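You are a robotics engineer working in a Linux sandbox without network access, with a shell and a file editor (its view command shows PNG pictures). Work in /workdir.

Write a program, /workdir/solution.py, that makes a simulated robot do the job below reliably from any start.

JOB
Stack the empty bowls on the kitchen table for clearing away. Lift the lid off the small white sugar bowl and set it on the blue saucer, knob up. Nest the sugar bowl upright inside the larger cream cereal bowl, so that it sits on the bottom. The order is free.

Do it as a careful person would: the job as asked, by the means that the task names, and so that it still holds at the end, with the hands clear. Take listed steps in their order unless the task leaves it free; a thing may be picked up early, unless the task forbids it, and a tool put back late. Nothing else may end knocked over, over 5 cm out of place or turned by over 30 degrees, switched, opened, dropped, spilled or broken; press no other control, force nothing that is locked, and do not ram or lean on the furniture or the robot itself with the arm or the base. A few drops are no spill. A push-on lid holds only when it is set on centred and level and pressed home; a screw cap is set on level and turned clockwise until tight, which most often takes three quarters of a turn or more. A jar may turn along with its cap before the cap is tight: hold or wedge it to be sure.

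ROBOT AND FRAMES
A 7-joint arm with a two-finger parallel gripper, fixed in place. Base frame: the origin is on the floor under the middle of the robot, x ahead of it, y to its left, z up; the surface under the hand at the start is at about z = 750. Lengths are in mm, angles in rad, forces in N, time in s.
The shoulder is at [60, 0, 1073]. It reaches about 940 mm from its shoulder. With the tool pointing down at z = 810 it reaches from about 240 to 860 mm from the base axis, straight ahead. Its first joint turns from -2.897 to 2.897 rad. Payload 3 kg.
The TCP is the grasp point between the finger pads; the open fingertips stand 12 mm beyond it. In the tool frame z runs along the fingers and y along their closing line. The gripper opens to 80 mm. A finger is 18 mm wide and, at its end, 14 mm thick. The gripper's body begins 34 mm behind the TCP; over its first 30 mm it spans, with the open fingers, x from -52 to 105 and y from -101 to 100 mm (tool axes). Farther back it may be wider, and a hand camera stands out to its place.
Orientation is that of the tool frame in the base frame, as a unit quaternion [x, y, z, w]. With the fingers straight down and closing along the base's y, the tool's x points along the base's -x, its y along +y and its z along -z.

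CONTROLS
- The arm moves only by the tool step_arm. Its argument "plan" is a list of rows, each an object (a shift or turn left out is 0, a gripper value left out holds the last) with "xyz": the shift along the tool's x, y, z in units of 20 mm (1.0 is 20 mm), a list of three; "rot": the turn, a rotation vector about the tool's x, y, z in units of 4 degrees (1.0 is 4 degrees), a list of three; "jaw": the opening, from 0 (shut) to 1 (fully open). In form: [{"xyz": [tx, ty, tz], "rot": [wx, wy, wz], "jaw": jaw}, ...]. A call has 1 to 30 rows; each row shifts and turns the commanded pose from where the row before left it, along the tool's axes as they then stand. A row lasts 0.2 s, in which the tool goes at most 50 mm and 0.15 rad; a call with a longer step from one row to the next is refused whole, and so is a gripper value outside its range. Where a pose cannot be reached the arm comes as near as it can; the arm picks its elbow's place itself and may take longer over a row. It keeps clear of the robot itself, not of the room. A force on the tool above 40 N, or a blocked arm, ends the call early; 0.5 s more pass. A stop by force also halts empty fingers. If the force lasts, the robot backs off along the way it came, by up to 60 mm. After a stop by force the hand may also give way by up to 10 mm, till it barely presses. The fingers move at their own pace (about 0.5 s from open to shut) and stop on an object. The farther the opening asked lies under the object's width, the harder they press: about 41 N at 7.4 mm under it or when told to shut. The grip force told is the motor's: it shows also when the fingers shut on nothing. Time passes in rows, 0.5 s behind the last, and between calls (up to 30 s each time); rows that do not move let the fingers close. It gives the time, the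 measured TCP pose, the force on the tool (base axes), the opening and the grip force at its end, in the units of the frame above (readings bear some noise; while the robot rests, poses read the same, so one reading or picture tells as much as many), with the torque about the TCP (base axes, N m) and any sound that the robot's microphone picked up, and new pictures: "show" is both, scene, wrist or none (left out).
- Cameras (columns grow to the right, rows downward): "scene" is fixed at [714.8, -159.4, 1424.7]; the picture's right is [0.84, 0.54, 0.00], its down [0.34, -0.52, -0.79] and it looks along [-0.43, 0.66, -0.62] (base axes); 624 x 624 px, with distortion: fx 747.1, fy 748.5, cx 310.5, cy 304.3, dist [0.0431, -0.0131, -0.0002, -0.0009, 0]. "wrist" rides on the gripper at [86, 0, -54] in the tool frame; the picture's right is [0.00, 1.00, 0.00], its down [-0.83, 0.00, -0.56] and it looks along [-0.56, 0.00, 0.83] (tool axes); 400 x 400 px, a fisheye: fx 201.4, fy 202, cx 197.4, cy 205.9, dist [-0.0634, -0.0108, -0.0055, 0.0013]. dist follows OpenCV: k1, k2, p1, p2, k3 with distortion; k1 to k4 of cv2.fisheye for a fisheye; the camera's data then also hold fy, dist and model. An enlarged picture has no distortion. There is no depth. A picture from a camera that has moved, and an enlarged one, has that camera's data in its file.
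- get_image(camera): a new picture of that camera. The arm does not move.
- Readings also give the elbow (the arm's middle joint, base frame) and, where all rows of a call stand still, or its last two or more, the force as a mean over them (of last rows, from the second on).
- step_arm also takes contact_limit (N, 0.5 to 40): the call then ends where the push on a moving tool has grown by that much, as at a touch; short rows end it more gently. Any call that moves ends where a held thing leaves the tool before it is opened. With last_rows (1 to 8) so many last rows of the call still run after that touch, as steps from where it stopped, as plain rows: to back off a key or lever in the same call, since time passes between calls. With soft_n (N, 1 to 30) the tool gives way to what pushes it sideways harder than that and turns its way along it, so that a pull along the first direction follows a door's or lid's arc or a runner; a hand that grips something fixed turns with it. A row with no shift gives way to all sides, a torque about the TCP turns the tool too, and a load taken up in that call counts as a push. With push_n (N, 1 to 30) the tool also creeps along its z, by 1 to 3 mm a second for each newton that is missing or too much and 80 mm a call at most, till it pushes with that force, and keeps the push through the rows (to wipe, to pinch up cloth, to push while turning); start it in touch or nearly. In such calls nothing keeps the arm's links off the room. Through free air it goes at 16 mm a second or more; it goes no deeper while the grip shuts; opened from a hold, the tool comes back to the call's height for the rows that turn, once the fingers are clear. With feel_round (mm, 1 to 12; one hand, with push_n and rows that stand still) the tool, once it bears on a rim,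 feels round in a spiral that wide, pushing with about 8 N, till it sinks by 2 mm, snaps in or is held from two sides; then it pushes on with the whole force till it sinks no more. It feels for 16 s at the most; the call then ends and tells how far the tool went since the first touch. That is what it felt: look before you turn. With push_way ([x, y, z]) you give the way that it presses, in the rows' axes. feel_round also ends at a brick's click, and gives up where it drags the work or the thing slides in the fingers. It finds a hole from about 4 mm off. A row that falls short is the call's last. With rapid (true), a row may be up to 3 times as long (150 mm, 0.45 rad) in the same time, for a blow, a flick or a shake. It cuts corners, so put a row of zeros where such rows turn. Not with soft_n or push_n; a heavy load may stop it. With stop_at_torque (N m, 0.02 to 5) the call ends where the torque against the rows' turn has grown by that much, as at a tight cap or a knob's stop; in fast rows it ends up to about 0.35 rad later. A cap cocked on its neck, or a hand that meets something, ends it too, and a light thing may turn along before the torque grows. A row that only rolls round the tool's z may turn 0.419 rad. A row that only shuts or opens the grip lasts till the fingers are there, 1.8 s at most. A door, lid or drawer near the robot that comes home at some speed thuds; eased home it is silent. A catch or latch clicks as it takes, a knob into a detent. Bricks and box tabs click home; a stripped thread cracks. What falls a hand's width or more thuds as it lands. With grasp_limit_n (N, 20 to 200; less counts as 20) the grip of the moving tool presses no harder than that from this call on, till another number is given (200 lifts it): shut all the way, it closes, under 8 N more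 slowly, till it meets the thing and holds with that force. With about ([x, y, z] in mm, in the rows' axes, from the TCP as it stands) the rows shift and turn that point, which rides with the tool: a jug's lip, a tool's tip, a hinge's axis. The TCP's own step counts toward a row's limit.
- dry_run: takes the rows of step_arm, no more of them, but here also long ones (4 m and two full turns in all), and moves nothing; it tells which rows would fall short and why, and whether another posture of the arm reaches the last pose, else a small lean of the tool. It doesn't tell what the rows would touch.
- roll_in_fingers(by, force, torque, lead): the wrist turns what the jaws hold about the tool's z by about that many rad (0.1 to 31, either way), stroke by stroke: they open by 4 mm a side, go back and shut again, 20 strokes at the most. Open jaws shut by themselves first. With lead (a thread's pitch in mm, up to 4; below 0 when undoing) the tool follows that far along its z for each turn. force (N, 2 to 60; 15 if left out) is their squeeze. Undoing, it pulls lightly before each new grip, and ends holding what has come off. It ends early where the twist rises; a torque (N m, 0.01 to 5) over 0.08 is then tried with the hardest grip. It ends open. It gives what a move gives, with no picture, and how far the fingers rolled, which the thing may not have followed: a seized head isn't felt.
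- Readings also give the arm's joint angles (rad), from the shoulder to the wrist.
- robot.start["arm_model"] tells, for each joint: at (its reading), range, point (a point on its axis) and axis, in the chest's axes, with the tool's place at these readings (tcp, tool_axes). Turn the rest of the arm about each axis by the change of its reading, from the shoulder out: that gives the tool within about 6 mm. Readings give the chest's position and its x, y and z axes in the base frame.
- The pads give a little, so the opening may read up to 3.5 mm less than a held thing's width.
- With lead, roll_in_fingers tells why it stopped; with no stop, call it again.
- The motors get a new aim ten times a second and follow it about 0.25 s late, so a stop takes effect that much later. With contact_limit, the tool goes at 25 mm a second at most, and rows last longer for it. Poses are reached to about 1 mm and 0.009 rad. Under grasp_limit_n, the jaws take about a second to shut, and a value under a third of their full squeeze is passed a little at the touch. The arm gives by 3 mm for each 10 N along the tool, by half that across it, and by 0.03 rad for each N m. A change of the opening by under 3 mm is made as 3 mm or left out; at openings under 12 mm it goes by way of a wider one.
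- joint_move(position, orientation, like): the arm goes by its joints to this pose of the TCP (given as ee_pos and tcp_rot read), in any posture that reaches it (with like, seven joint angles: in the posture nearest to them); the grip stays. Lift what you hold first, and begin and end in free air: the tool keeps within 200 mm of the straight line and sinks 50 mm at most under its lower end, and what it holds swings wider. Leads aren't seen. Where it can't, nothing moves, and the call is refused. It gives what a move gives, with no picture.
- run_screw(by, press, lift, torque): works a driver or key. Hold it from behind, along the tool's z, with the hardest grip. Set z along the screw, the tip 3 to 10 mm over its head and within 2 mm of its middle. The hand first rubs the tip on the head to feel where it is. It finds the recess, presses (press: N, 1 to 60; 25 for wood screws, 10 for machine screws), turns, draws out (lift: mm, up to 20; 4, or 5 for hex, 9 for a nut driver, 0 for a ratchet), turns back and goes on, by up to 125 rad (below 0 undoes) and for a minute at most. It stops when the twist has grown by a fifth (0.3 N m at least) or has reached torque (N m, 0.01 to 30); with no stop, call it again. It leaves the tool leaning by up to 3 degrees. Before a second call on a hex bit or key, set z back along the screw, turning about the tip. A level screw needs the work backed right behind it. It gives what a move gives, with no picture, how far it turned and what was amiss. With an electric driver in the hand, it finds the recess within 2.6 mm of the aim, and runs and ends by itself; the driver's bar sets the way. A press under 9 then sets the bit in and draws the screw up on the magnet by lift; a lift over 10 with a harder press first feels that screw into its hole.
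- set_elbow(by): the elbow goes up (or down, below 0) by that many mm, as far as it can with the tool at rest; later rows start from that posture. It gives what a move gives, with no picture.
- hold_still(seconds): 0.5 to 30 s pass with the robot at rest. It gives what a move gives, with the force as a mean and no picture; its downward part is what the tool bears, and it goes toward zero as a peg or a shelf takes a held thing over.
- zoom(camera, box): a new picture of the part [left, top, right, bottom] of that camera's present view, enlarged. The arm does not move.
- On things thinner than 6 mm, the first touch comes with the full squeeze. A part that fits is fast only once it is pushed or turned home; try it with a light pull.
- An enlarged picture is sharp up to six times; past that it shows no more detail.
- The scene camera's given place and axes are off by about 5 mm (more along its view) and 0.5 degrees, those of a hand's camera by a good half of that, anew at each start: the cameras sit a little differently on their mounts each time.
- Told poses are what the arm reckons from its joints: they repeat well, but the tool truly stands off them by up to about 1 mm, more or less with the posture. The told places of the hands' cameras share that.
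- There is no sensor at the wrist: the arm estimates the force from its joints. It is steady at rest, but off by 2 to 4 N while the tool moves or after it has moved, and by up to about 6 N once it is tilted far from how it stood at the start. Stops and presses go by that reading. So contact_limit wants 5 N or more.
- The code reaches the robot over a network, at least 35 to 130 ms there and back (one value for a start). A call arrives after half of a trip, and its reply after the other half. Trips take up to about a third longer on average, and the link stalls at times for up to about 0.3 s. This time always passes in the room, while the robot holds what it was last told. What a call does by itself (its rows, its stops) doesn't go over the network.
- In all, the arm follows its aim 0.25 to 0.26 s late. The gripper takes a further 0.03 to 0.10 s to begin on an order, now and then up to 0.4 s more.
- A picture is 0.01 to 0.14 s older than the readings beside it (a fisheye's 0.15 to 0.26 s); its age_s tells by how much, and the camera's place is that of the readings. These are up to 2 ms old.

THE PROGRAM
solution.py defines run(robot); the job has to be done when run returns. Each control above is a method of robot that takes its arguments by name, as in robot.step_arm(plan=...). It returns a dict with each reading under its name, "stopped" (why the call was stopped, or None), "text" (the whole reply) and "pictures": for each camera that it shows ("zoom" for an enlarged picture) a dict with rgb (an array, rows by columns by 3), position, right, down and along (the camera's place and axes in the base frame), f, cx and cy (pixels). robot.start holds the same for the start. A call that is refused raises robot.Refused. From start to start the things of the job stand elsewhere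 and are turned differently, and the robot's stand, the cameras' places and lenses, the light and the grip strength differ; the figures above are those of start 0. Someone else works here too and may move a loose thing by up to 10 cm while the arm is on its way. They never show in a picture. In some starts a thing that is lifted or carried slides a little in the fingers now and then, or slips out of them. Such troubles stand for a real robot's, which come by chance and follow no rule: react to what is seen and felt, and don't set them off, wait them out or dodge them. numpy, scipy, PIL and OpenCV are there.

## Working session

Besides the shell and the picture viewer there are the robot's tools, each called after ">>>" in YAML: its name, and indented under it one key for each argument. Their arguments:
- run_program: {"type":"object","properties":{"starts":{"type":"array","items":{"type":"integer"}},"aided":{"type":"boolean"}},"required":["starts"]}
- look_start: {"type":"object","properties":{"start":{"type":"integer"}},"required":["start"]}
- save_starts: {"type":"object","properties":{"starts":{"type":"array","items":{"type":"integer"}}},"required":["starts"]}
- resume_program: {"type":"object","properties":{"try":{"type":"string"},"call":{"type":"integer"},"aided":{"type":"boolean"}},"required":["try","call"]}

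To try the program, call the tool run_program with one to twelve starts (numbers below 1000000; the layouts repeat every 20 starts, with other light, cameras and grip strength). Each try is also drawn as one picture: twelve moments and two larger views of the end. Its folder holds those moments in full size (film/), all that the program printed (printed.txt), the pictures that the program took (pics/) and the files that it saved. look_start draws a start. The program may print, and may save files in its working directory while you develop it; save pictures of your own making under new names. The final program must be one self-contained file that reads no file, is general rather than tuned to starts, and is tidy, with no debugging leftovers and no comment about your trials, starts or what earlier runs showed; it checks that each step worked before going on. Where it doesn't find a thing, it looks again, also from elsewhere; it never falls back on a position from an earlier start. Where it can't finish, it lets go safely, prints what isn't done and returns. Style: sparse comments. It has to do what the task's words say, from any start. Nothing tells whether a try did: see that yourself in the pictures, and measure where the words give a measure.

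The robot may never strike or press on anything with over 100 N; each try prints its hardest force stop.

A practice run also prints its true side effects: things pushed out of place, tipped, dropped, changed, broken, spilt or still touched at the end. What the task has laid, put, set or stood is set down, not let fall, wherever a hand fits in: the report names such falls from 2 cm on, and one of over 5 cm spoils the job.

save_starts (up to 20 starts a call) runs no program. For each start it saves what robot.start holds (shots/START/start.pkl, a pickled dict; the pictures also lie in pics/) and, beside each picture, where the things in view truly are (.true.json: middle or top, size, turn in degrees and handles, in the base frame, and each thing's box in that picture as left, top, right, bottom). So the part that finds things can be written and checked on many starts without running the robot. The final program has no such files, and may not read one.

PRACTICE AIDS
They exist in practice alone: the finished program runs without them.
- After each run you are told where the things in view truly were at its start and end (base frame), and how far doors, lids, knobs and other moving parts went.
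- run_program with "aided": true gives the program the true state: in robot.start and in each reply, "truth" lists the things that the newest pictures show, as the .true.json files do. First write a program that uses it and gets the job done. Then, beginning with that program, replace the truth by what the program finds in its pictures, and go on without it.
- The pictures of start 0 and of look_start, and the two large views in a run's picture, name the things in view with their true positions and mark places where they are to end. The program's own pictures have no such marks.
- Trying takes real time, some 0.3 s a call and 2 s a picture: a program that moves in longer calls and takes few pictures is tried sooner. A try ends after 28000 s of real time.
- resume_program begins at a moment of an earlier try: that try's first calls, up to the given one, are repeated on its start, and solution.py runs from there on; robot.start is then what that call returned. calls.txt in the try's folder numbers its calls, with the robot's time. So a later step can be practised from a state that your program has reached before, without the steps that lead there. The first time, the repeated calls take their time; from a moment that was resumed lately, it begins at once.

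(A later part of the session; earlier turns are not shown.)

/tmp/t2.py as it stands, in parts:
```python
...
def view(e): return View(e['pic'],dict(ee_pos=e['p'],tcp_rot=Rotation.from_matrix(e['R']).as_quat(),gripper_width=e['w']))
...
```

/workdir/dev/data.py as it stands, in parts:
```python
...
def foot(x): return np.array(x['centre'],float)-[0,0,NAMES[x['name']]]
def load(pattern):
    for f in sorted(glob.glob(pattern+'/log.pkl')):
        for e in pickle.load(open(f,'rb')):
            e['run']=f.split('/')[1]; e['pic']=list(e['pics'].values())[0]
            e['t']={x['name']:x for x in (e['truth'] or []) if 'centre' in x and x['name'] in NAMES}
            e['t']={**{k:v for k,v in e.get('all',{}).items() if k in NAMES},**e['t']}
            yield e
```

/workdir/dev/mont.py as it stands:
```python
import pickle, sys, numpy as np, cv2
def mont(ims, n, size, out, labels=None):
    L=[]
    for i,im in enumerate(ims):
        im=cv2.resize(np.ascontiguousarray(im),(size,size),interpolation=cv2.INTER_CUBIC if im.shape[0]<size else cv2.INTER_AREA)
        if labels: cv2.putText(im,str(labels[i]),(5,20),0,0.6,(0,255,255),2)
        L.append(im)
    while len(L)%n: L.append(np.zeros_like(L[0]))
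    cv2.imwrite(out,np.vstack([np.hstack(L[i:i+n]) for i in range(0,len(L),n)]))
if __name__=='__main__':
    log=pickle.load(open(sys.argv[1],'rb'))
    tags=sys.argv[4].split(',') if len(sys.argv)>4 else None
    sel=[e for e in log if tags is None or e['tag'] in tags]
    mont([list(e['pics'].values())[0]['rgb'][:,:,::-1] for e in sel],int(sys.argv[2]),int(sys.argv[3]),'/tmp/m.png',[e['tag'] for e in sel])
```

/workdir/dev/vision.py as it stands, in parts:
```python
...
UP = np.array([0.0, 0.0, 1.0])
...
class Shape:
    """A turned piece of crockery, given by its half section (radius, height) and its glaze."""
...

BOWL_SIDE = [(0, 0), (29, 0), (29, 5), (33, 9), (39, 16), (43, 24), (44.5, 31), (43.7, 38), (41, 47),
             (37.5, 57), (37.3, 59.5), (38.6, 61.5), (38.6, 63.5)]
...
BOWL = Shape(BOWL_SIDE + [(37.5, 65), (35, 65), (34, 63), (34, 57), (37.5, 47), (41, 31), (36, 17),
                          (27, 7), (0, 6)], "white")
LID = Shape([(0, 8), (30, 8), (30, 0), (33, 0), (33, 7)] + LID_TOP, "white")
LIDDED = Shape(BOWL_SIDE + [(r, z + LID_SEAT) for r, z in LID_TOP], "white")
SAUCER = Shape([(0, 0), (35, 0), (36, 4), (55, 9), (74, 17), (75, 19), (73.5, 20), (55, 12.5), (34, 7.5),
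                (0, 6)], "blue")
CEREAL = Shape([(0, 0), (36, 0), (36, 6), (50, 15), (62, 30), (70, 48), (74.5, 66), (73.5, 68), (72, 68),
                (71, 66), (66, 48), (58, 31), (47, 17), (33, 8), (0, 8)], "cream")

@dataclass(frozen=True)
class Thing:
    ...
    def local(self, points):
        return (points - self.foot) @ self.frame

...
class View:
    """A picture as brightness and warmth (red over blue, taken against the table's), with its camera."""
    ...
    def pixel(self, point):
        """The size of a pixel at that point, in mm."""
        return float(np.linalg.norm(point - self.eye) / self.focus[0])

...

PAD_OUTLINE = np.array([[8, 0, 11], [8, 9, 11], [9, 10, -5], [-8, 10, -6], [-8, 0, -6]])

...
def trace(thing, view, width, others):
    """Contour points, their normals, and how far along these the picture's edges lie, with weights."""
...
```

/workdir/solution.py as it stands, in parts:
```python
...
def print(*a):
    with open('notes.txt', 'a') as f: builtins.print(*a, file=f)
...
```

```bash
cd /workdir; cat dev/base.py; echo ------; cat dev/aided.py; echo -----; cat dev/data.py; echo ----; cat /tmp/t2.py; echo ----; cat /tmp/t3.py; echo; echo ----; cat /tmp/t1.py
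```

```text
import numpy as np, cv2, pickle, json, time
from scipy.spatial.transform import Rotation as Rot

def frame(yaw, lean=0.0, lean_dir=None):
    c, s = np.cos(yaw), np.sin(yaw)
    R = np.array([[-c, -s, 0], [-s, c, 0], [0, 0, -1.0]])
    if lean:
        d = yaw if lean_dir is None else lean_dir
        R = Rot.from_rotvec(lean * np.array([np.sin(d), -np.cos(d), 0])).as_matrix() @ R
    return R

def rows_to(p0, R0, p1, R1, step=40, turn=0.12):
    w = Rot.from_matrix(R0.T @ R1).as_rotvec()
    n = int(max(1, np.ceil(np.linalg.norm(p1 - p0) / step), np.ceil(np.linalg.norm(w) / turn)))
    rows = []
    for i in range(n):
        R = R0 @ Rot.from_rotvec(w * i / n).as_matrix()
        rows.append({"xyz": (R.T @ (p1 - p0) / n / 20).tolist(), "rot": (np.degrees(w) / n / 4).tolist()})
    return rows

class Arm:
    def __init__(s, robot):
        s.r = robot; s.last = robot.start; s.log = []
    @property
    def p(s): return np.array(s.last['ee_pos'], float)
    @property
    def R(s): return Rot.from_quat(s.last['tcp_rot']).as_matrix()
    def go(s, p, R=None, step=40, jaw=None, **kw):
        p = np.array(p, float); R = s.R if R is None else R
        rows = rows_to(s.p, s.R, p, R, step)
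        if jaw is not None: rows[0]['jaw'] = jaw
        for i in range(0, len(rows), 30):
            s.last = s.r.step_arm(plan=rows[i:i+30], **kw)
        print('go', np.round(p,1), '->', s.last['ee_pos'], 'err', np.round(s.p - p, 1), 'rot', np.round(Rot.from_matrix(s.R @ R.T).as_rotvec(), 3), s.last['stopped'], 'F', s.last['force'], 'w', s.last['gripper_width'], 't', s.last['time'])
        return s.last
    def jaw(s, mm, **kw):
        s.last = s.r.step_arm(plan=[{'jaw': mm / 80}], **kw)
        print('jaw', mm, s.last['gripper_width'], s.last['finger_force'], s.last['force'], s.last['moment'], s.last['ee_pos'], s.last['stopped'])
    def keep(s, tag, r):
        s.log.append(dict(tag=tag, pics=r['pictures'], truth=r.get('truth'), p=s.p, R=s.R, w=s.last['gripper_width']))
    def look(s, tag, cam='wrist'):
        r = s.r.get_image(camera=cam); s.keep(tag, r); return r
    def zoom(s, tag, cam, box):
        r = s.r.zoom(camera=cam, box=[int(b) for b in box]); s.keep(tag, r); return r
    def save(s):
        pickle.dump(s.log, open('log.pkl', 'wb'))

def truth(r, name):
    t = r['truth']
    t = t['things'] if isinstance(t, dict) else t
    for x in t:
        if x['name'] == name and 'centre' in x: return x
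------

def lean_for(p, limit=706):
    D = np.hypot(p[0] - 60, p[1])
    for th in np.radians(np.arange(0, 45)):
        w = np.array([D - 207 * np.sin(th) - 88 * np.cos(th), p[2] - 1073 + 207 * np.cos(th) - 88 * np.sin(th)])
        if np.linalg.norm(w) <= limit: break
    return th

class World:
    def __init__(s, a):
        s.a = a; s.t = {}; s.upd(a.r.start, 'start')
    def upd(s, r, tag):
        for x in r['truth']:
            if 'centre' not in x or 'tilt' not in x: continue
            o = s.t.get(x['name'])
            if o and np.linalg.norm(np.subtract(o['centre'], x['centre'])) > 3 or o and abs(o['tilt'] - x['tilt']) > 2:
                print('   #', tag, x['name'], o['centre'], '->', x['centre'], 'tilt', x['tilt'], 'rel', np.round(x['centre'] - s.a.p), 'w', s.a.last['gripper_width'])
            s.t[x['name']] = x
    def look(s, tag, scene=False):
        s.upd(s.a.look(tag), tag)
        if scene: s.upd(s.a.look(tag + 's', 'scene'), tag)
        s.a.log[-1]['all'] = s.a.log[-1 - scene]['all'] = dict(s.t)
    def __getitem__(s, n): return np.array(s.t[n]['centre'])

def radial(p):
    yaw = np.arctan2(p[1], p[0] - 60)
    d = np.array([np.cos(yaw), np.sin(yaw), 0])
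    return yaw, d, np.array([-d[1], d[0], 0])

def run(robot):
    a = Arm(robot); W = World(a)
    try: job(a, W)
    finally: a.save()

def job(a, W):
    sb = W['sugar bowl']; yaw, d, t = radial(sb)
    D = min(np.hypot(sb[0] - 60, sb[1]) - 60, 740)
    a.go(np.array([60, 0, 950]) + D * d, frame(yaw)); W.look('survey', True)
    for i in range(3):
        sb = W['sugar bowl lid']; yaw, d, t = radial(sb)
        g = sb + [0, 0, 13]; lean = lean_for(g + [0, 0, 40]); R = frame(yaw, lean); print('lean', np.degrees(lean))
        a.go(g + [0, 0, 40], R); W.look('prelid')
        if np.linalg.norm(W['sugar bowl lid'] - sb) < 3: break
    a.go(g, R, jaw=0.6, step=15); W.look('atlid')
    a.jaw(0)
    a.go(g + [0, 0, 30], R, step=15); W.look('lidup')
    sa = W['saucer']
    a.go((a.p + [*sa[:2], a.p[2]]) / 2, R, step=25); W.look('lidmid')
    a.go([*sa[:2], a.p[2]], frame(radial(sa)[0], lean), step=25); W.look('lidover', True)
    if a.last['gripper_width'] < 3:
        a.go(a.p + [0, 0, 80], frame(radial(a.p)[0]), jaw=1); W.look('lost', True); print('LOST LID'); return
    sa = W['saucer']; off = W['sugar bowl lid'] - a.p
    q = np.array([*sa[:2], 774]) - off
    a.go(q + [0, 0, 25], step=20); W.look('lidlow')
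    a.go(q + [0, 0, 8], step=20)
    a.go(q - [0, 0, 8], step=3, contact_limit=5); W.look('liddown')
    a.jaw(45)
    a.go(a.p + [0, 0, 40], step=20)
    a.go([*sa[:2], 900], frame(radial(sa)[0]), jaw=1); W.look('liddone', True)
    sb = W['sugar bowl']; yaw, d, t = radial(sb)
    D = min(np.hypot(sb[0] - 60, sb[1]) - 20, 760)
    a.go(np.array([60, 0, 920]) + D * d, frame(yaw)); W.look('survey2')
    for i in range(3):
        sb = W['sugar bowl']; yaw, d, t = radial(sb)
        g = np.array([*sb[:2], 805]) + t * 38.5; lean = lean_for(g + [0, 0, 70]); print('lean', np.degrees(lean))
        G = Rot.from_rotvec(np.radians(9) * d).as_matrix() @ frame(yaw, lean)
        a.go(g + [0, 0, 50], G, jaw=0.42); W.look('prebowl')
        if np.linalg.norm(W['sugar bowl'] - sb) < 3: break
    a.go(g, G, step=12); W.look('atbowl')
    a.jaw(0)
    a.go(g + [0, 0, 35], G, step=12); W.look('bowlup')
    a.go(g + [0, 0, 85] - 120 * d, G, step=25); W.look('bowlmid', True)
    cb = W['cereal bowl']; turn = Rot.from_rotvec([0, 0, radial(cb)[0] - yaw]).as_matrix()
    off = turn @ (W['sugar bowl'] - a.p)
    if a.last['gripper_width'] > 3:
        a.go([*(cb - off)[:2], a.p[2]], turn @ G, step=25); W.look('bowlover', True)
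    if a.last['gripper_width'] < 3:
        a.go(a.p + [0, 0, 50], frame(radial(a.p)[0]), jaw=1); W.look('lost', True); print('LOST BOWL'); return
    cb = W['cereal bowl']; off = W['sugar bowl'] - a.p
    q = np.array([*cb[:2], 791]) - off
    a.go([*q[:2], a.p[2]], step=25)
    a.go(q + [0, 0, 30], step=20); W.look('bowllow')
    a.go(q + [0, 0, 10], step=20)
    a.go(q - [0, 0, 8], step=3, contact_limit=6); W.look('bowldown')
    a.jaw(28)
    a.go(a.p + [0, 0, 45], step=15)
    a.go([*cb[:2], 930], frame(radial(cb)[0]), jaw=1); W.look('done', True)
    print('END', W.t['sugar bowl'], W['cereal bowl'], W.t['sugar bowl lid'], W['saucer'])
-----
import pickle, glob, json, numpy as np
from cam import View
NAMES={'sugar bowl':32.5,'sugar bowl lid':18,'saucer':10,'cereal bowl':34}
def foot(x): return np.array(x['centre'],float)-[0,0,NAMES[x['name']]]
def load(pattern):
    for f in sorted(glob.glob(pattern+'/log.pkl')):
        for e in pickle.load(open(f,'rb')):
            e['run']=f.split('/')[1]; e['pic']=list(e['pics'].values())[0]
            e['t']={x['name']:x for x in (e['truth'] or []) if 'centre' in x and x['name'] in NAMES}
            e['t']={**{k:v for k,v in e.get('all',{}).items() if k in NAMES},**e['t']}
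            yield e
----
import sys,time; sys.path.insert(0,'dev')
from vision import *; import pickle, json
from data import foot, load
from collections import defaultdict
rng=np.random.default_rng(0); R=defaultdict(list)
def view(e): return View(e['pic'],dict(ee_pos=e['p'],tcp_rot=Rotation.from_matrix(e['R']).as_quat(),gripper_width=e['w']))
def test(e,v,name,sh,key,others=(),loose=(50,1,.3),jit=4,**kw):
    x=e['t'][name]; o=foot(x)
    t=fit(Thing(sh,o+flat(rng.normal(size=3))*jit,UP),[v],others,loose,**kw)
    c=t.foot+t.axis*(x['centre'][2]-o[2])
    err=c-x['centre']; yaw=np.arctan2(-e['R'][1,0],-e['R'][0,0])
    R[key].append([*(turn(UP,-np.degrees(yaw))@err),t.tilt-x['tilt'],t.score,int(e['run'][-2:])]); return t
for e in load('runs/00[45]*'):
    g=e['tag']
    if g.endswith('s') or g in('lidmid','atlid','atbowl','lost','bowlmid'): continue
    v=view(e); free=(50,30,20)
    if g in('survey','prelid'):
        test(e,v,'sugar bowl',LIDDED,g); test(e,v,'sugar bowl',LIDDED,g+' free',loose=free); test(e,v,'sugar bowl',BOWL,g+' WRONG'); test(e,v,'sugar bowl lid',LID,g+' lid',loose=free)
    if g in('survey2','prebowl'):
        test(e,v,'sugar bowl',BOWL,g); test(e,v,'sugar bowl',BOWL,g+' free',loose=free); test(e,v,'sugar bowl',LIDDED,g+' WRONG')
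    if g in('lidup','lidover','lidlow','liddown'):
        t=test(e,v,'sugar bowl lid',LID,g,loose=(3,3,8),jit=1.5,widths=(4,3,2,1.5,1))
        if g!='lidup': test(e,v,'saucer',SAUCER,g+' saucer',[t])
    if g in('bowlup','bowlover','bowllow','bowldown'):
        t=test(e,v,'sugar bowl',BOWL,g,loose=(5,5,10),jit=2,widths=(5,4,3,2,1.5,1))
        if g!='bowlup': test(e,v,'cereal bowl',CEREAL,g+' cereal',[t])
    if g=='liddone':
        t=test(e,v,'sugar bowl lid',LID,g,loose=free); test(e,v,'saucer',SAUCER,g+' saucer',[t]); test(e,v,'saucer',SAUCER,g+' saucer free',[t],loose=free)
    if g=='done':
        t=test(e,v,'cereal bowl',CEREAL,g+' cereal'); test(e,v,'cereal bowl',CEREAL,g+' cereal free',loose=free); test(e,v,'sugar bowl',BOWL,g,[t],loose=free)
np.set_printoptions(precision=1,suppress=True,floatmode='fixed',sign=' ')
for k,a in R.items():
    a=np.array(a); print(f'{k:20s} mean',a[:,:4].mean(0),'sd',a[:,:4].std(0),'max',np.abs(a[:,:4]).max(0),'score %.2f %.2f %.2f'%(a[:,4].min(),np.median(a[:,4]),a[:,4].max()))
----
import sys; sys.path.insert(0,'dev')
import vision; from vision import *; from data import load; import cam, pickle
np.set_printoptions(precision=1,suppress=True,floatmode='fixed',sign=' ')
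def rd(e): return dict(ee_pos=e['p'],tcp_rot=Rotation.from_matrix(e['R']).as_quat(),gripper_width=e['w'])
E=[e for e in load('runs/00[45]*') if e['tag'] in('survey','liddone','done','survey2')]
e=[e for e in E if e['run']=='004_start21' and e['tag']=='survey'][0]
v=View(e['pic'],rd(e)); c=v.project(e['p']+e['R']@[0,e['w']/2+10,-8])
uv=(np.array([(95,35),(205,25),(248,150),(178,260),(97,268)])-240)/6+c
d=cam.View(e['pic']).rays(uv)@e['R']; o=(v.eye-e['p'])@e['R']; X=np.array([8,8,9,-8,-8])
P=o+d*((X-o[0])/d[:,0])[:,None]-[0,e['w']/2,0]; print(P)
for it in range(2):
    vision.PAD_OUTLINE=P; M={}
    for e in E: M.setdefault(e['run'],[]).append(np.r_[mount_error(View(e['pic'],rd(e)))])
    m=np.mean([np.median(a,0) for a in M.values()],0); print('mean',m)
    P=P-m[:3]*[1,0,1]-np.array([0,0,0])
print(P)
for k,a in M.items(): a=np.array(a); print(k,np.median(a[:,:3],0),np.ptp(a[:,:3],axis=0),np.round(a[:,3]*100))
pickle.dump({k:np.median(a,0)[:3] for k,a in M.items()},open('/tmp/mounts.pkl','wb'))

----
import sys,time; sys.path.insert(0,'dev')
from vision import *; import pickle, json
from data import foot
S={'sugar bowl':LIDDED,'saucer':SAUCER,'cereal bowl':CEREAL}
import glob
CB={}
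for f in sorted(glob.glob('runs/00[45]*/log.pkl')):
    s=int(f.split('start')[1].split('/')[0])%20
    for e in pickle.load(open(f,'rb')):
        for x in e['truth']:
            if x['name']=='cereal bowl' and 'centre' in x: CB.setdefault(s,x)
for s in range(20):
    d=pickle.load(open(f'shots/{s}/start.pkl','rb'))
    T={x['name']:x for x in json.load(open(f'shots/{s}/pics/000_scene.true.json'))['things'] if 'centre' in x}; T['cereal bowl']=CB[s]
    for cam in ['scene','wrist']:
        t0=time.time(); v=View(d['pictures'][cam],d); out=f'{s:2d} {cam}'
        for n,sh in S.items():
            c=search(Thing(sh,np.array([400,100,TABLE]),UP),v,800,count=4)
            c=distinct([fit(x,[v]) for x in c],30)
            good=[x for x in c if apart(x.foot,foot(T[n]))<25]; bad=[x.score for x in c if apart(x.foot,foot(T[n]))>=25]
            out+=f" | {n[:3]} "+(f"{good[0].score:.2f} e{apart(good[0].foot,foot(T[n])):4.1f}" if good else "---- ----- ")+f" bad {max(bad+[0]):.2f}"
        print(out,f'{time.time()-t0:.1f}s')
```

```bash
cd /workdir; python3 - <<'E'
s=open('dev/vision.py').read()
s=s.replace("PAD_OUTLINE = np.array([[8, 0, 11], [8, 9, 11], [9, 10, -5], [-8, 10, -6], [-8, 0, -6]])","PAD_OUTLINE = np.array([[8.3, -2.2, 10], [8.3, 9.2, 10], [9.3, 8.2, -5.4], [-7.7, 7.5, -6], [-7.7, -0.9, -5.5]])")
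open('dev/vision.py','w').write(s)
s=open('/tmp/t2.py').read()
s=s.replace("def view(e): return View(e['pic'],dict(ee_pos=e['p'],tcp_rot=Rotation.from_matrix(e['R']).as_quat(),gripper_width=e['w']))",
"M=pickle.load(open('/tmp/mounts.pkl','rb'))\ndef view(e): return View(e['pic'],dict(ee_pos=e['p'],tcp_rot=Rotation.from_matrix(e['R']).as_quat(),gripper_width=e['w']),M[e['run']])")
open('/tmp/t2.py','w').write(s)
E
nproc; time python3 /tmp/t2.py
```

```text
2
survey               mean [ 1.8 -0.6  0.7  0.0] sd [ 1.5  1.0  0.3  0.0] max [ 4.7  3.0  1.2  0.1] score 0.85 0.92 0.95
survey free          mean [-0.2 -0.5  3.2  1.6] sd [ 0.9  1.0  1.4  0.6] max [ 1.9  2.2  5.7  2.6] score 0.87 0.94 0.96
survey WRONG         mean [ 1.9 -0.9  0.6  0.0] sd [ 1.5  1.2  0.2  0.0] max [ 4.7  3.2  1.0  0.0] score 0.73 0.79 0.86
survey lid           mean [-0.6 -0.6  2.6  1.1] sd [ 1.2  0.9  1.2  1.4] max [ 3.8  2.3  5.3  7.5] score 0.72 0.90 0.95
prelid               mean [ 0.6 -0.3  0.8  0.0] sd [ 1.1  0.5  0.7  0.0] max [ 2.8  1.3  1.7  0.1] score 0.90 0.92 0.96
prelid free          mean [ 0.2 -0.4  1.4  0.5] sd [ 0.9  0.5  1.4  0.3] max [ 2.4  1.4  4.1  1.2] score 0.91 0.94 0.97
prelid WRONG         mean [ 0.6 -0.7  0.6  0.0] sd [ 1.1  0.6  0.3  0.0] max [ 2.8  2.0  1.4  0.0] score 0.61 0.75 0.82
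prelid lid           mean [-1.1 -0.3  0.8  2.2] sd [ 5.2  0.5  1.6  5.7] max [ 19.4   1.3   5.1  21.4] score 0.74 0.93 0.95
lidup                mean [-0.3 -0.4  0.8  0.1] sd [ 0.4  0.5  0.5  0.6] max [ 0.9  1.4  2.0  1.4] score 0.89 0.94 0.98
lidover              mean [-0.7 -0.2  0.9  0.5] sd [ 0.5  0.5  0.5  0.6] max [ 1.5  1.3  1.7  2.1] score 0.78 0.92 0.95
lidover saucer       mean [ 1.1 -0.1 -0.6  0.0] sd [ 0.7  0.7  0.3  0.0] max [ 2.1  1.2  1.1  0.1] score 0.92 0.98 1.00
lidlow               mean [-1.0 -0.1  1.5  0.4] sd [ 0.5  0.5  0.6  0.6] max [ 1.9  1.5  2.9  1.2] score 0.88 0.95 0.98
lidlow saucer        mean [ 1.3 -0.1 -0.0  0.0] sd [ 0.5  0.7  0.5  0.0] max [ 2.1  1.2  1.3  0.1] score 0.91 0.99 1.00
liddown              mean [-1.0 -0.1  1.9  0.4] sd [ 0.6  0.5  0.6  0.4] max [ 2.3  1.2  3.1  1.0] score 0.92 0.96 0.99
liddown saucer       mean [ 1.2 -0.1  0.1  0.0] sd [ 0.4  0.5  0.3  0.0] max [ 1.8  1.0  0.6  0.1] score 0.88 0.96 1.00
liddone              mean [-2.8 -0.6  4.8  0.5] sd [ 0.8  0.8  1.2  0.2] max [ 4.3  2.7  6.8  1.1] score 0.90 0.92 0.94
liddone saucer       mean [ 0.4 -0.2 -1.5  0.1] sd [ 0.6  0.9  0.3  0.0] max [ 1.5  2.5  2.1  0.2] score 0.95 1.00 1.00
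liddone saucer free  mean [ 0.6 -0.3 -2.2  0.9] sd [ 0.6  0.9  0.9  0.5] max [ 1.7  2.4  3.7  1.9] score 0.96 1.00 1.00
survey2              mean [ 0.8 -0.6  0.9  0.0] sd [ 1.3  0.7  0.4  0.0] max [ 4.5  1.8  1.4  0.1] score 0.93 0.95 0.98
survey2 free         mean [-0.7 -0.7  4.2  3.5] sd [ 0.9  0.7  1.3  2.5] max [ 2.2  1.8  7.3  6.6] score 0.90 0.95 0.97
survey2 WRONG        mean [ 0.9 -0.8 -0.2  0.0] sd [ 1.3  0.7  0.3  0.0] max [ 4.7  1.8  0.7  0.0] score 0.80 0.86 0.89
prebowl              mean [ 0.5 -0.3  0.6  0.0] sd [ 1.2  0.6  0.2  0.0] max [ 3.6  2.2  1.1  0.1] score 0.85 0.94 0.98
prebowl free         mean [-0.3  0.1  3.2  2.1] sd [ 0.8  0.6  1.3  1.9] max [ 1.5  1.4  5.2  6.3] score 0.83 0.93 0.97
prebowl WRONG        mean [ 0.7 -0.4  0.1  0.0] sd [ 1.1  0.6  0.2  0.0] max [ 3.7  2.4  0.4  0.1] score 0.73 0.85 0.90
bowlup               mean [ 0.0 -0.2  1.6  0.7] sd [ 0.7  0.8  0.6  1.1] max [ 2.2  2.6  2.9  4.3] score 0.79 0.92 0.94
bowlover             mean [ 0.3 -0.5  0.9  0.2] sd [ 0.7  0.8  0.6  0.9] max [ 2.0  2.7  2.4  2.9] score 0.26 0.70 0.92
bowlover cereal      mean [ 1.3  1.0 -0.3  0.0] sd [ 1.0  0.8  0.2  0.0] max [ 3.6  3.1  0.6  0.0] score 0.88 0.96 0.99
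bowllow              mean [-0.0 -0.5  1.1  0.3] sd [ 0.9  0.8  0.8  1.2] max [ 1.7  2.1  2.5  4.1] score 0.14 0.71 0.91
bowllow cereal       mean [ 2.5  0.7 -0.2  0.0] sd [ 1.7  0.9  0.3  0.0] max [ 8.0  2.4  0.9  0.1] score 0.77 0.94 0.98
bowldown             mean [-0.0 -0.3  1.1  0.1] sd [ 1.1  0.8  0.6  1.4] max [ 2.3  1.8  2.5  4.5] score 0.00 0.64 0.94
bowldown cereal      mean [ 2.2 -0.5 -0.0  0.0] sd [ 2.0  3.2  0.2  0.0] max [  6.4  11.9   0.4   0.1] score 0.75 0.94 0.98
done cereal          mean [-0.4  0.9 -0.7  0.0] sd [ 1.0  0.6  0.2  0.0] max [ 2.7  2.1  1.1  0.1] score 0.74 0.88 0.90
done cereal free     mean [ 0.3  0.9 -1.0  3.4] sd [ 0.7  0.7  0.6  0.9] max [ 1.5  1.9  2.0  4.6] score 0.77 0.84 0.87
done                 mean [-1.7 -0.6  4.8  0.7] sd [ 0.7  0.5  0.7  1.5] max [ 3.3  1.6  6.1  7.4] score 0.91 0.97 0.98
real	0m27.229s
user	0m26.657s
sys	0m0.497s
```

View /workdir/runs/005_start33/film.png

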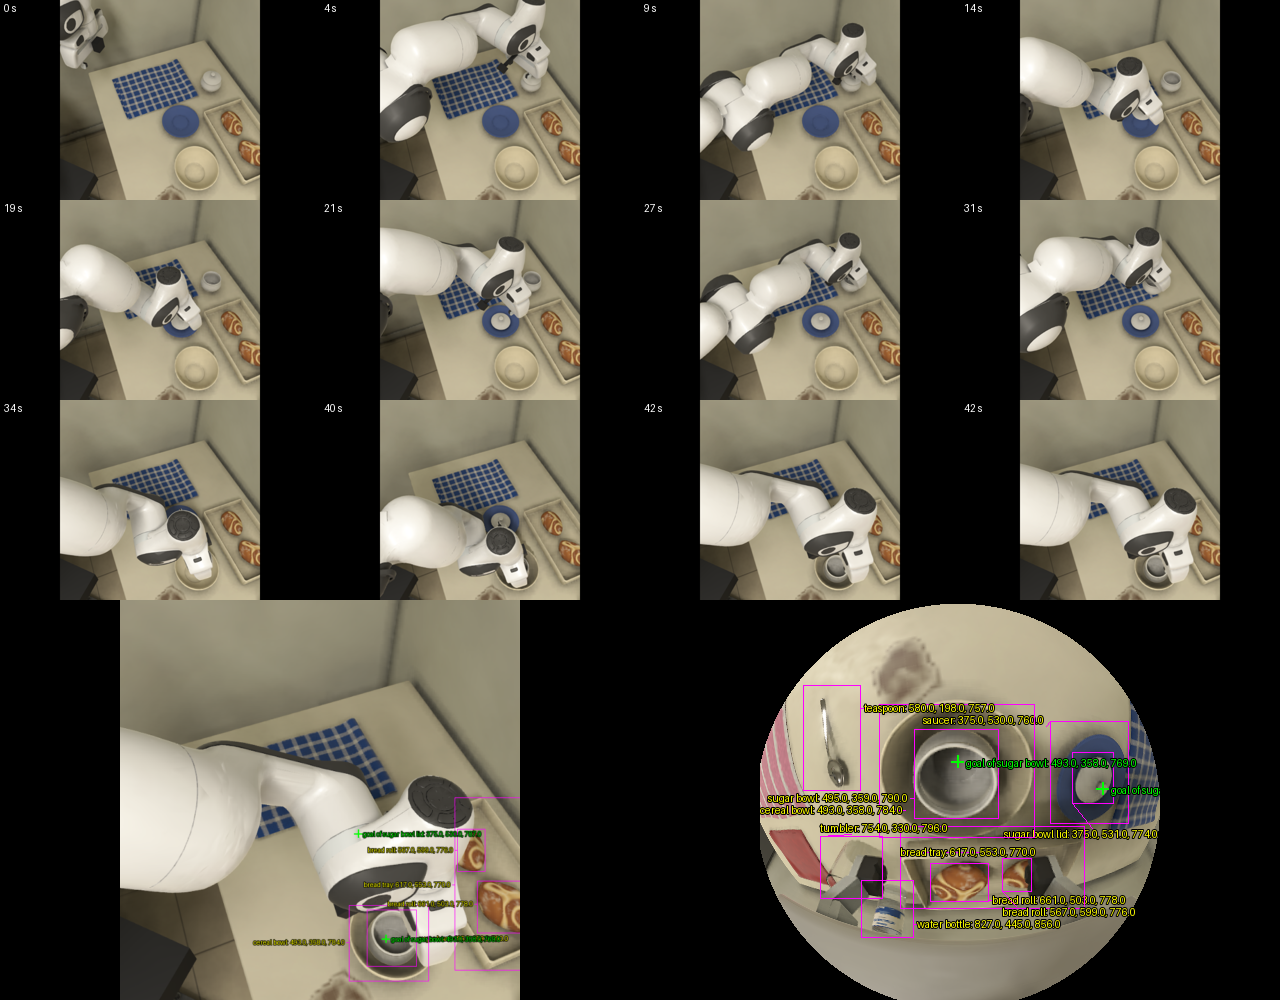

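```bash
cd /workdir; cat > /tmp/t4.py <<'E'
import sys,time; sys.path.insert(0,'dev')
from vision import *; import pickle, json
from data import foot, load
from collections import defaultdict
M=pickle.load(open('/tmp/mounts.pkl','rb'))
def view(e): return View(e['pic'],dict(ee_pos=e['p'],tcp_rot=Rotation.from_matrix(e['R']).as_quat(),gripper_width=e['w']),M[e['run']])
D=defaultdict(list)
def col(e,v,name,sh,key,others=()):
    x=e['t'][name]
    t=Thing(sh,foot(x),UP)
    if x['tilt']>1: return t
    p,n,o,m=trace(t,v,2.5,others)
    q=t.local(p); r=np.hypot(q[:,0],q[:,1]); nl=n@t.frame; nr=(nl[:,0]*q[:,0]+nl[:,1]*q[:,1])/r
    D[key].append(np.c_[r,q[:,2],nr,nl[:,2],o,m,np.full(len(r),v.pixel(t.middle))]); return t
for e in load('runs/00[45]*'):
    g=e['tag']
    if g not in('survey','prelid','survey2','prebowl','liddone','done','liddown','lidup'): continue
    v=view(e)
    if g in('survey','prelid'): col(e,v,'sugar bowl',LIDDED,'lidded')
    if g in('survey2','prebowl'): col(e,v,'sugar bowl',BOWL,'bowl')
    if g=='lidup': col(e,v,'sugar bowl lid',LID,'lid')
    if g in('liddone','liddown'):
        t=col(e,v,'sugar bowl lid',LID,'lid'); col(e,v,'saucer',SAUCER,'saucer',[t])
    if g=='done':
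        t=Thing(BOWL,foot(e['t']['sugar bowl']),UP); t=col(e,v,'cereal bowl',CEREAL,'cereal',[t]); col(e,v,'sugar bowl',BOWL,'bowl',[t])
for k,a in D.items():
    a=np.vstack(a); a=a[a[:,5]>0.3]; print(k)
    ang=np.degrees(np.arctan2(a[:,3],a[:,2]))
    key=np.c_[np.round(a[:,0]),np.round(a[:,1]/2)*2,np.round(ang/30)*30]
    u,inv=np.unique(key,axis=0,return_inverse=True)
    for i in np.lexsort((u[:,2],u[:,0],u[:,1])):
        s=a[inv.ravel()==i]
        if len(s)>60: print('  r %3d z %3d n %4d  off %5.2f sd %.2f  N %d'%(*u[i],np.median(s[:,4]),s[:,4].std(),len(s)))
E
python3 /tmp/t4.py
```

```text
lidded
  r  39 z  16 n  -30  off -2.21 sd 1.27  N 73
  r  43 z  24 n  -30  off -0.89 sd 1.12  N 520
  r  43 z  24 n    0  off -0.72 sd 1.17  N 217
  r  44 z  30 n    0  off -0.38 sd 1.09  N 96
  r  44 z  32 n    0  off -0.05 sd 1.06  N 830
  r  44 z  36 n    0  off  0.83 sd 0.88  N 94
  r  44 z  38 n    0  off  0.91 sd 0.87  N 287
  r  42 z  42 n   30  off  1.47 sd 0.90  N 85
  r  41 z  46 n   30  off  1.52 sd 1.03  N 61
  r  37 z  60 n  -30  off -0.75 sd 0.98  N 374
  r  37 z  60 n    0  off -0.96 sd 1.07  N 112
  r  39 z  62 n  -30  off -0.98 sd 0.98  N 73
  r  38 z  64 n    0  off -0.26 sd 1.23  N 161
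  r  39 z  64 n    0  off  1.10 sd 0.97  N 134
  r  39 z  68 n    0  off  0.27 sd 1.09  N 564
  r  39 z  68 n   30  off  0.85 sd 1.21  N 1196
  r  39 z  68 n   60  off  0.62 sd 1.23  N 300
  r   5 z  82 n  -30  off  0.37 sd 1.06  N 106
  r   8 z  84 n  -30  off -0.28 sd 0.97  N 256
  r  10 z  88 n  -30  off -0.50 sd 0.89  N 68
  r  10 z  88 n    0  off -0.79 sd 0.92  N 130
  r   9 z  92 n   30  off  0.14 sd 1.07  N 157
lid
  r  33 z   0 n  -30  off  0.47 sd 1.17  N 467
  r  38 z   8 n  -30  off -0.06 sd 0.63  N 980
  r  38 z   8 n    0  off  1.03 sd 0.97  N 67
  r  39 z   8 n    0  off  0.90 sd 0.93  N 1531
  r  39 z   8 n   30  off  0.68 sd 0.77  N 1579
  r  39 z   8 n   60  off  1.10 sd 0.57  N 81
  r   6 z  20 n    0  off -0.51 sd 0.97  N 94
  r   6 z  20 n   30  off -0.84 sd 1.14  N 77
  r   5 z  24 n  -60  off -0.66 sd 0.95  N 91
  r   5 z  24 n  -30  off -0.39 sd 0.78  N 97
  r   8 z  26 n  -60  off -0.85 sd 0.87  N 85
  r  10 z  30 n  -30  off -1.22 sd 0.76  N 123
  r  10 z  30 n    0  off -0.66 sd 1.04  N 142
  r   9 z  32 n   30  off -1.47 sd 0.92  N 63
  r   6 z  36 n   60  off  0.84 sd 0.82  N 243
saucer
  r  73 z  20 n   60  off  0.45 sd 0.66  N 265
  r  75 z  20 n  -30  off -1.45 sd 0.27  N 63
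  r  75 z  20 n    0  off -0.81 sd 0.68  N 1339
  r  75 z  20 n   30  off -0.80 sd 0.88  N 1601
  r  75 z  20 n   60  off  0.27 sd 0.62  N 237
bowl
  r  39 z  16 n  -30  off -1.29 sd 1.13  N 88
  r  43 z  24 n  -30  off -0.74 sd 1.01  N 583
  r  43 z  24 n    0  off -0.45 sd 0.98  N 188
  r  44 z  30 n    0  off -0.22 sd 0.96  N 103
  r  44 z  32 n    0  off  0.24 sd 1.02  N 1140
  r  44 z  36 n    0  off  0.85 sd 0.97  N 109
  r  44 z  38 n    0  off  1.00 sd 1.17  N 431
  r  44 z  38 n   30  off  1.35 sd 1.10  N 88
  r  43 z  40 n   30  off  1.49 sd 1.20  N 66
  r  42 z  42 n   30  off  1.29 sd 1.08  N 87
  r  41 z  46 n   30  off  1.14 sd 1.03  N 65
  r  37 z  48 n -150  off  0.09 sd 1.38  N 105
  r  36 z  52 n -150  off  1.08 sd 1.24  N 111
  r  34 z  56 n -180  off -0.58 sd 1.04  N 539
  r  34 z  56 n -150  off  0.81 sd 1.33  N 151
  r  35 z  56 n -150  off  1.12 sd 1.33  N 104
  r  34 z  58 n  180  off -0.24 sd 0.86  N 64
  r  37 z  60 n  -30  off -0.72 sd 0.86  N 770
  r  37 z  60 n    0  off  0.08 sd 1.62  N 349
  r  34 z  62 n  180  off -0.44 sd 0.90  N 126
  r  39 z  62 n  -30  off -1.09 sd 0.76  N 170
  r  39 z  62 n    0  off  0.04 sd 1.43  N 193
  r  34 z  64 n  150  off  0.03 sd 0.92  N 614
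  r  34 z  64 n  180  off -0.44 sd 0.80  N 678
  r  35 z  64 n  150  off  0.11 sd 0.92  N 483
  r  37 z  64 n   30  off  1.39 sd 1.13  N 626
  r  37 z  64 n   60  off  0.75 sd 1.10  N 389
  r  39 z  64 n    0  off  0.96 sd 1.12  N 558
  r  39 z  64 n   30  off  1.23 sd 0.93  N 1304
cereal
  r  74 z  66 n    0  off -0.19 sd 1.14  N 739
  r  74 z  66 n   30  off -0.62 sd 1.07  N 258
  r  73 z  68 n   30  off -1.16 sd 0.97  N 727
```

```bash
cd /workdir; python3 - <<'E'
s=open('dev/vision.py').read()
a=s.index('BOWL_SIDE = '); b=s.index('@dataclass(frozen=True)')
s=s[:a]+'''BOWL_SIDE = [(0, 0), (28, 0), (28, 5), (31.5, 9), (37, 16), (42, 24), (44.4, 31), (44.8, 37), (42.6, 47),
             (38, 56), (36.7, 59.5), (38, 62), (39.5, 64)]
LID_TOP = [(38.8, 7), (39.8, 9.3), (37.5, 11), (25, 15), (12, 18), (5.5, 19), (4.6, 24), (7.3, 27), (8.9, 30),
           (8.4, 33), (6.5, 36), (0, 36.5)]
LID_SEAT, SAUCER_FLOOR, CEREAL_FLOOR = 58.0, 6.0, 8.0
BOWL = Shape(BOWL_SIDE + [(38.2, 65.7), (35, 65), (34.2, 63), (34, 57), (37, 47), (41, 34), (35, 18),
                          (26, 7), (0, 6)], "white")
LID = Shape([(0, 8), (30, 8), (30, 0), (33.3, 0), (33.3, 7)] + LID_TOP, "white")
LIDDED = Shape(BOWL_SIDE + [(r, z + LID_SEAT) for r, z in LID_TOP], "white")
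SAUCER = Shape([(0, 0), (35, 0), (36, 4), (55, 9), (73.3, 17), (74.2, 19), (73, 20), (55, 12.5), (34, 7.5),
                (0, 6)], "blue")
CEREAL = Shape([(0, 0), (36, 0), (36, 6), (50, 15), (62, 30), (70, 48), (74.2, 66), (72.8, 67.7), (71.5, 67.7),
                (70.6, 66), (66, 48), (58, 31), (47, 17), (33, 8), (0, 8)], "cream")


'''+s[b:]
open('dev/vision.py','w').write(s)
E
python3 /tmp/t2.py
```

```text
survey               mean [ 1.2 -0.5  0.2  0.1] sd [ 1.4  1.0  0.4  0.0] max [ 4.4  2.4  0.8  0.1] score 0.80 0.90 0.94
survey free          mean [ 0.1 -0.5  0.9  2.3] sd [ 1.0  1.0  1.1  0.4] max [ 2.0  2.3  2.9  3.1] score 0.82 0.93 0.96
survey WRONG         mean [ 1.6 -0.5  0.7  0.0] sd [ 1.2  1.0  0.2  0.0] max [ 3.9  2.4  0.9  0.1] score 0.78 0.83 0.88
survey lid           mean [ 2.3 -0.5 -1.4  1.0] sd [ 1.1  1.0  1.1  1.5] max [ 4.2  2.5  3.8  7.1] score 0.70 0.89 0.93
prelid               mean [ 0.7 -0.4 -0.1  0.1] sd [ 1.1  0.5  0.8  0.0] max [ 2.9  1.4  1.6  0.1] score 0.86 0.91 0.96
prelid free          mean [ 0.4 -0.3 -0.1  1.0] sd [ 0.9  0.5  1.4  0.3] max [ 2.7  1.4  2.9  1.8] score 0.86 0.94 0.97
prelid WRONG         mean [ 0.8 -0.3  0.7  0.0] sd [ 0.9  0.5  0.4  0.0] max [ 2.8  1.5  1.3  0.0] score 0.65 0.79 0.82
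prelid lid           mean [ 0.6 -0.2 -1.6  2.2] sd [ 5.1  0.6  1.7  5.3] max [ 17.8   1.3   4.9  20.1] score 0.73 0.91 0.95
lidup                mean [ 1.1 -0.5 -0.6  0.5] sd [ 0.4  0.4  0.5  0.7] max [ 2.1  1.3  1.6  2.1] score 0.88 0.93 0.97
lidover              mean [ 0.4 -0.1 -0.2  0.9] sd [ 0.6  0.5  0.4  0.8] max [ 1.5  1.2  0.8  3.2] score 0.73 0.89 0.95
lidover saucer       mean [ 0.1 -0.2  0.2  0.0] sd [ 0.7  0.6  0.3  0.0] max [ 1.6  1.1  0.8  0.1] score 0.93 0.98 1.00
lidlow               mean [ 0.4 -0.1  0.0  0.9] sd [ 0.5  0.5  0.5  0.7] max [ 1.1  1.5  1.2  2.2] score 0.82 0.94 0.98
lidlow saucer        mean [ 0.4 -0.1  0.7  0.0] sd [ 0.5  0.7  0.5  0.0] max [ 1.2  1.3  1.5  0.1] score 0.91 0.99 1.00
liddown              mean [ 0.5 -0.1  0.3  0.8] sd [ 0.6  0.5  0.5  0.5] max [ 1.6  1.1  1.3  1.7] score 0.87 0.96 0.98
liddown saucer       mean [ 0.2 -0.1  0.5  0.0] sd [ 0.4  0.5  0.3  0.0] max [ 0.8  1.0  1.1  0.1] score 0.89 0.97 1.00
liddone              mean [-1.1 -0.6  1.0  0.3] sd [ 0.8  0.8  1.1  0.1] max [ 2.5  2.7  2.8  0.6] score 0.94 0.95 0.97
liddone saucer       mean [-0.3 -0.2 -0.3  0.1] sd [ 0.6  0.9  0.4  0.0] max [ 1.6  2.4  1.1  0.1] score 0.96 1.00 1.00
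liddone saucer free  mean [-0.3 -0.3 -0.2  0.9] sd [ 0.6  0.9  0.9  0.5] max [ 1.5  2.3  1.9  1.9] score 0.96 1.00 1.00
survey2              mean [ 0.5 -0.8  0.5  0.0] sd [ 1.2  0.6  0.4  0.0] max [ 3.7  1.8  1.1  0.1] score 0.93 0.95 0.97
survey2 free         mean [-0.6 -0.8  1.7  4.5] sd [ 1.1  0.7  1.2  2.7] max [ 2.8  2.3  3.8  7.1] score 0.90 0.94 0.97
survey2 WRONG        mean [ 0.8 -0.9 -0.6  0.1] sd [ 1.7  0.6  0.4  0.0] max [ 6.7  1.9  1.0  0.1] score 0.77 0.84 0.88
prebowl              mean [ 0.3 -0.2  0.3  0.1] sd [ 0.9  0.6  0.5  0.0] max [ 2.4  1.9  1.0  0.1] score 0.88 0.96 0.98
prebowl free         mean [-0.5 -0.0  1.0  3.5] sd [ 0.9  0.6  1.3  2.9] max [ 1.8  1.3  3.3  7.1] score 0.84 0.91 0.98
prebowl WRONG        mean [ 1.1 -0.4 -0.3  0.1] sd [ 1.9  0.7  0.2  0.0] max [ 7.3  2.0  0.7  0.1] score 0.74 0.85 0.91
bowlup               mean [-0.1  0.2 -0.7  0.1] sd [ 0.6  0.7  0.6  0.8] max [ 1.2  1.4  1.6  2.2] score 0.77 0.93 0.97
bowlover             mean [-0.0  0.2 -0.5 -0.1] sd [ 0.7  0.7  0.6  0.7] max [ 1.4  1.8  1.3  1.5] score 0.30 0.80 0.93
bowlover cereal      mean [ 0.9  1.0  0.0  0.0] sd [ 1.1  0.8  0.2  0.0] max [ 3.4  3.2  0.4  0.0] score 0.91 0.97 0.99
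bowllow              mean [ 0.1  0.3 -0.4 -0.2] sd [ 1.1  0.7  0.6  0.8] max [ 3.5  1.3  1.9  2.1] score 0.14 0.77 0.90
bowllow cereal       mean [ 1.7  0.5  0.1  0.0] sd [ 1.6  1.2  0.2  0.0] max [ 4.8  2.4  0.5  0.0] score 0.78 0.93 0.98
bowldown             mean [-0.2  0.4 -0.1 -0.2] sd [ 1.0  0.6  0.6  1.0] max [ 1.9  1.6  1.1  2.5] score 0.00 0.71 0.96
bowldown cereal      mean [ 1.8 -0.3  0.1  0.0] sd [ 2.1  3.4  0.2  0.0] max [  6.4  11.5   0.6   0.1] score 0.72 0.95 0.98
done cereal          mean [-0.2  0.8 -0.4  0.0] sd [ 0.9  0.7  0.2  0.0] max [ 2.4  2.1  0.8  0.1] score 0.76 0.87 0.90
done cereal free     mean [ 0.2  0.8 -0.1  3.0] sd [ 0.8  0.7  0.7  1.0] max [ 1.4  1.8  1.4  4.2] score 0.79 0.85 0.89
done                 mean [-1.0 -0.6  1.9  1.0] sd [ 0.7  0.5  0.8  1.4] max [ 2.6  1.7  3.1  7.4] score 0.93 0.98 0.99
```

```bash
cd /workdir; python3 dev/mont.py runs/004_start24/log.pkl 5 300; cat runs/004_start24/notes.txt | cut -c1-220 | tail -30
```

```text
cat: runs/004_start24/notes.txt: No such file or directory
```

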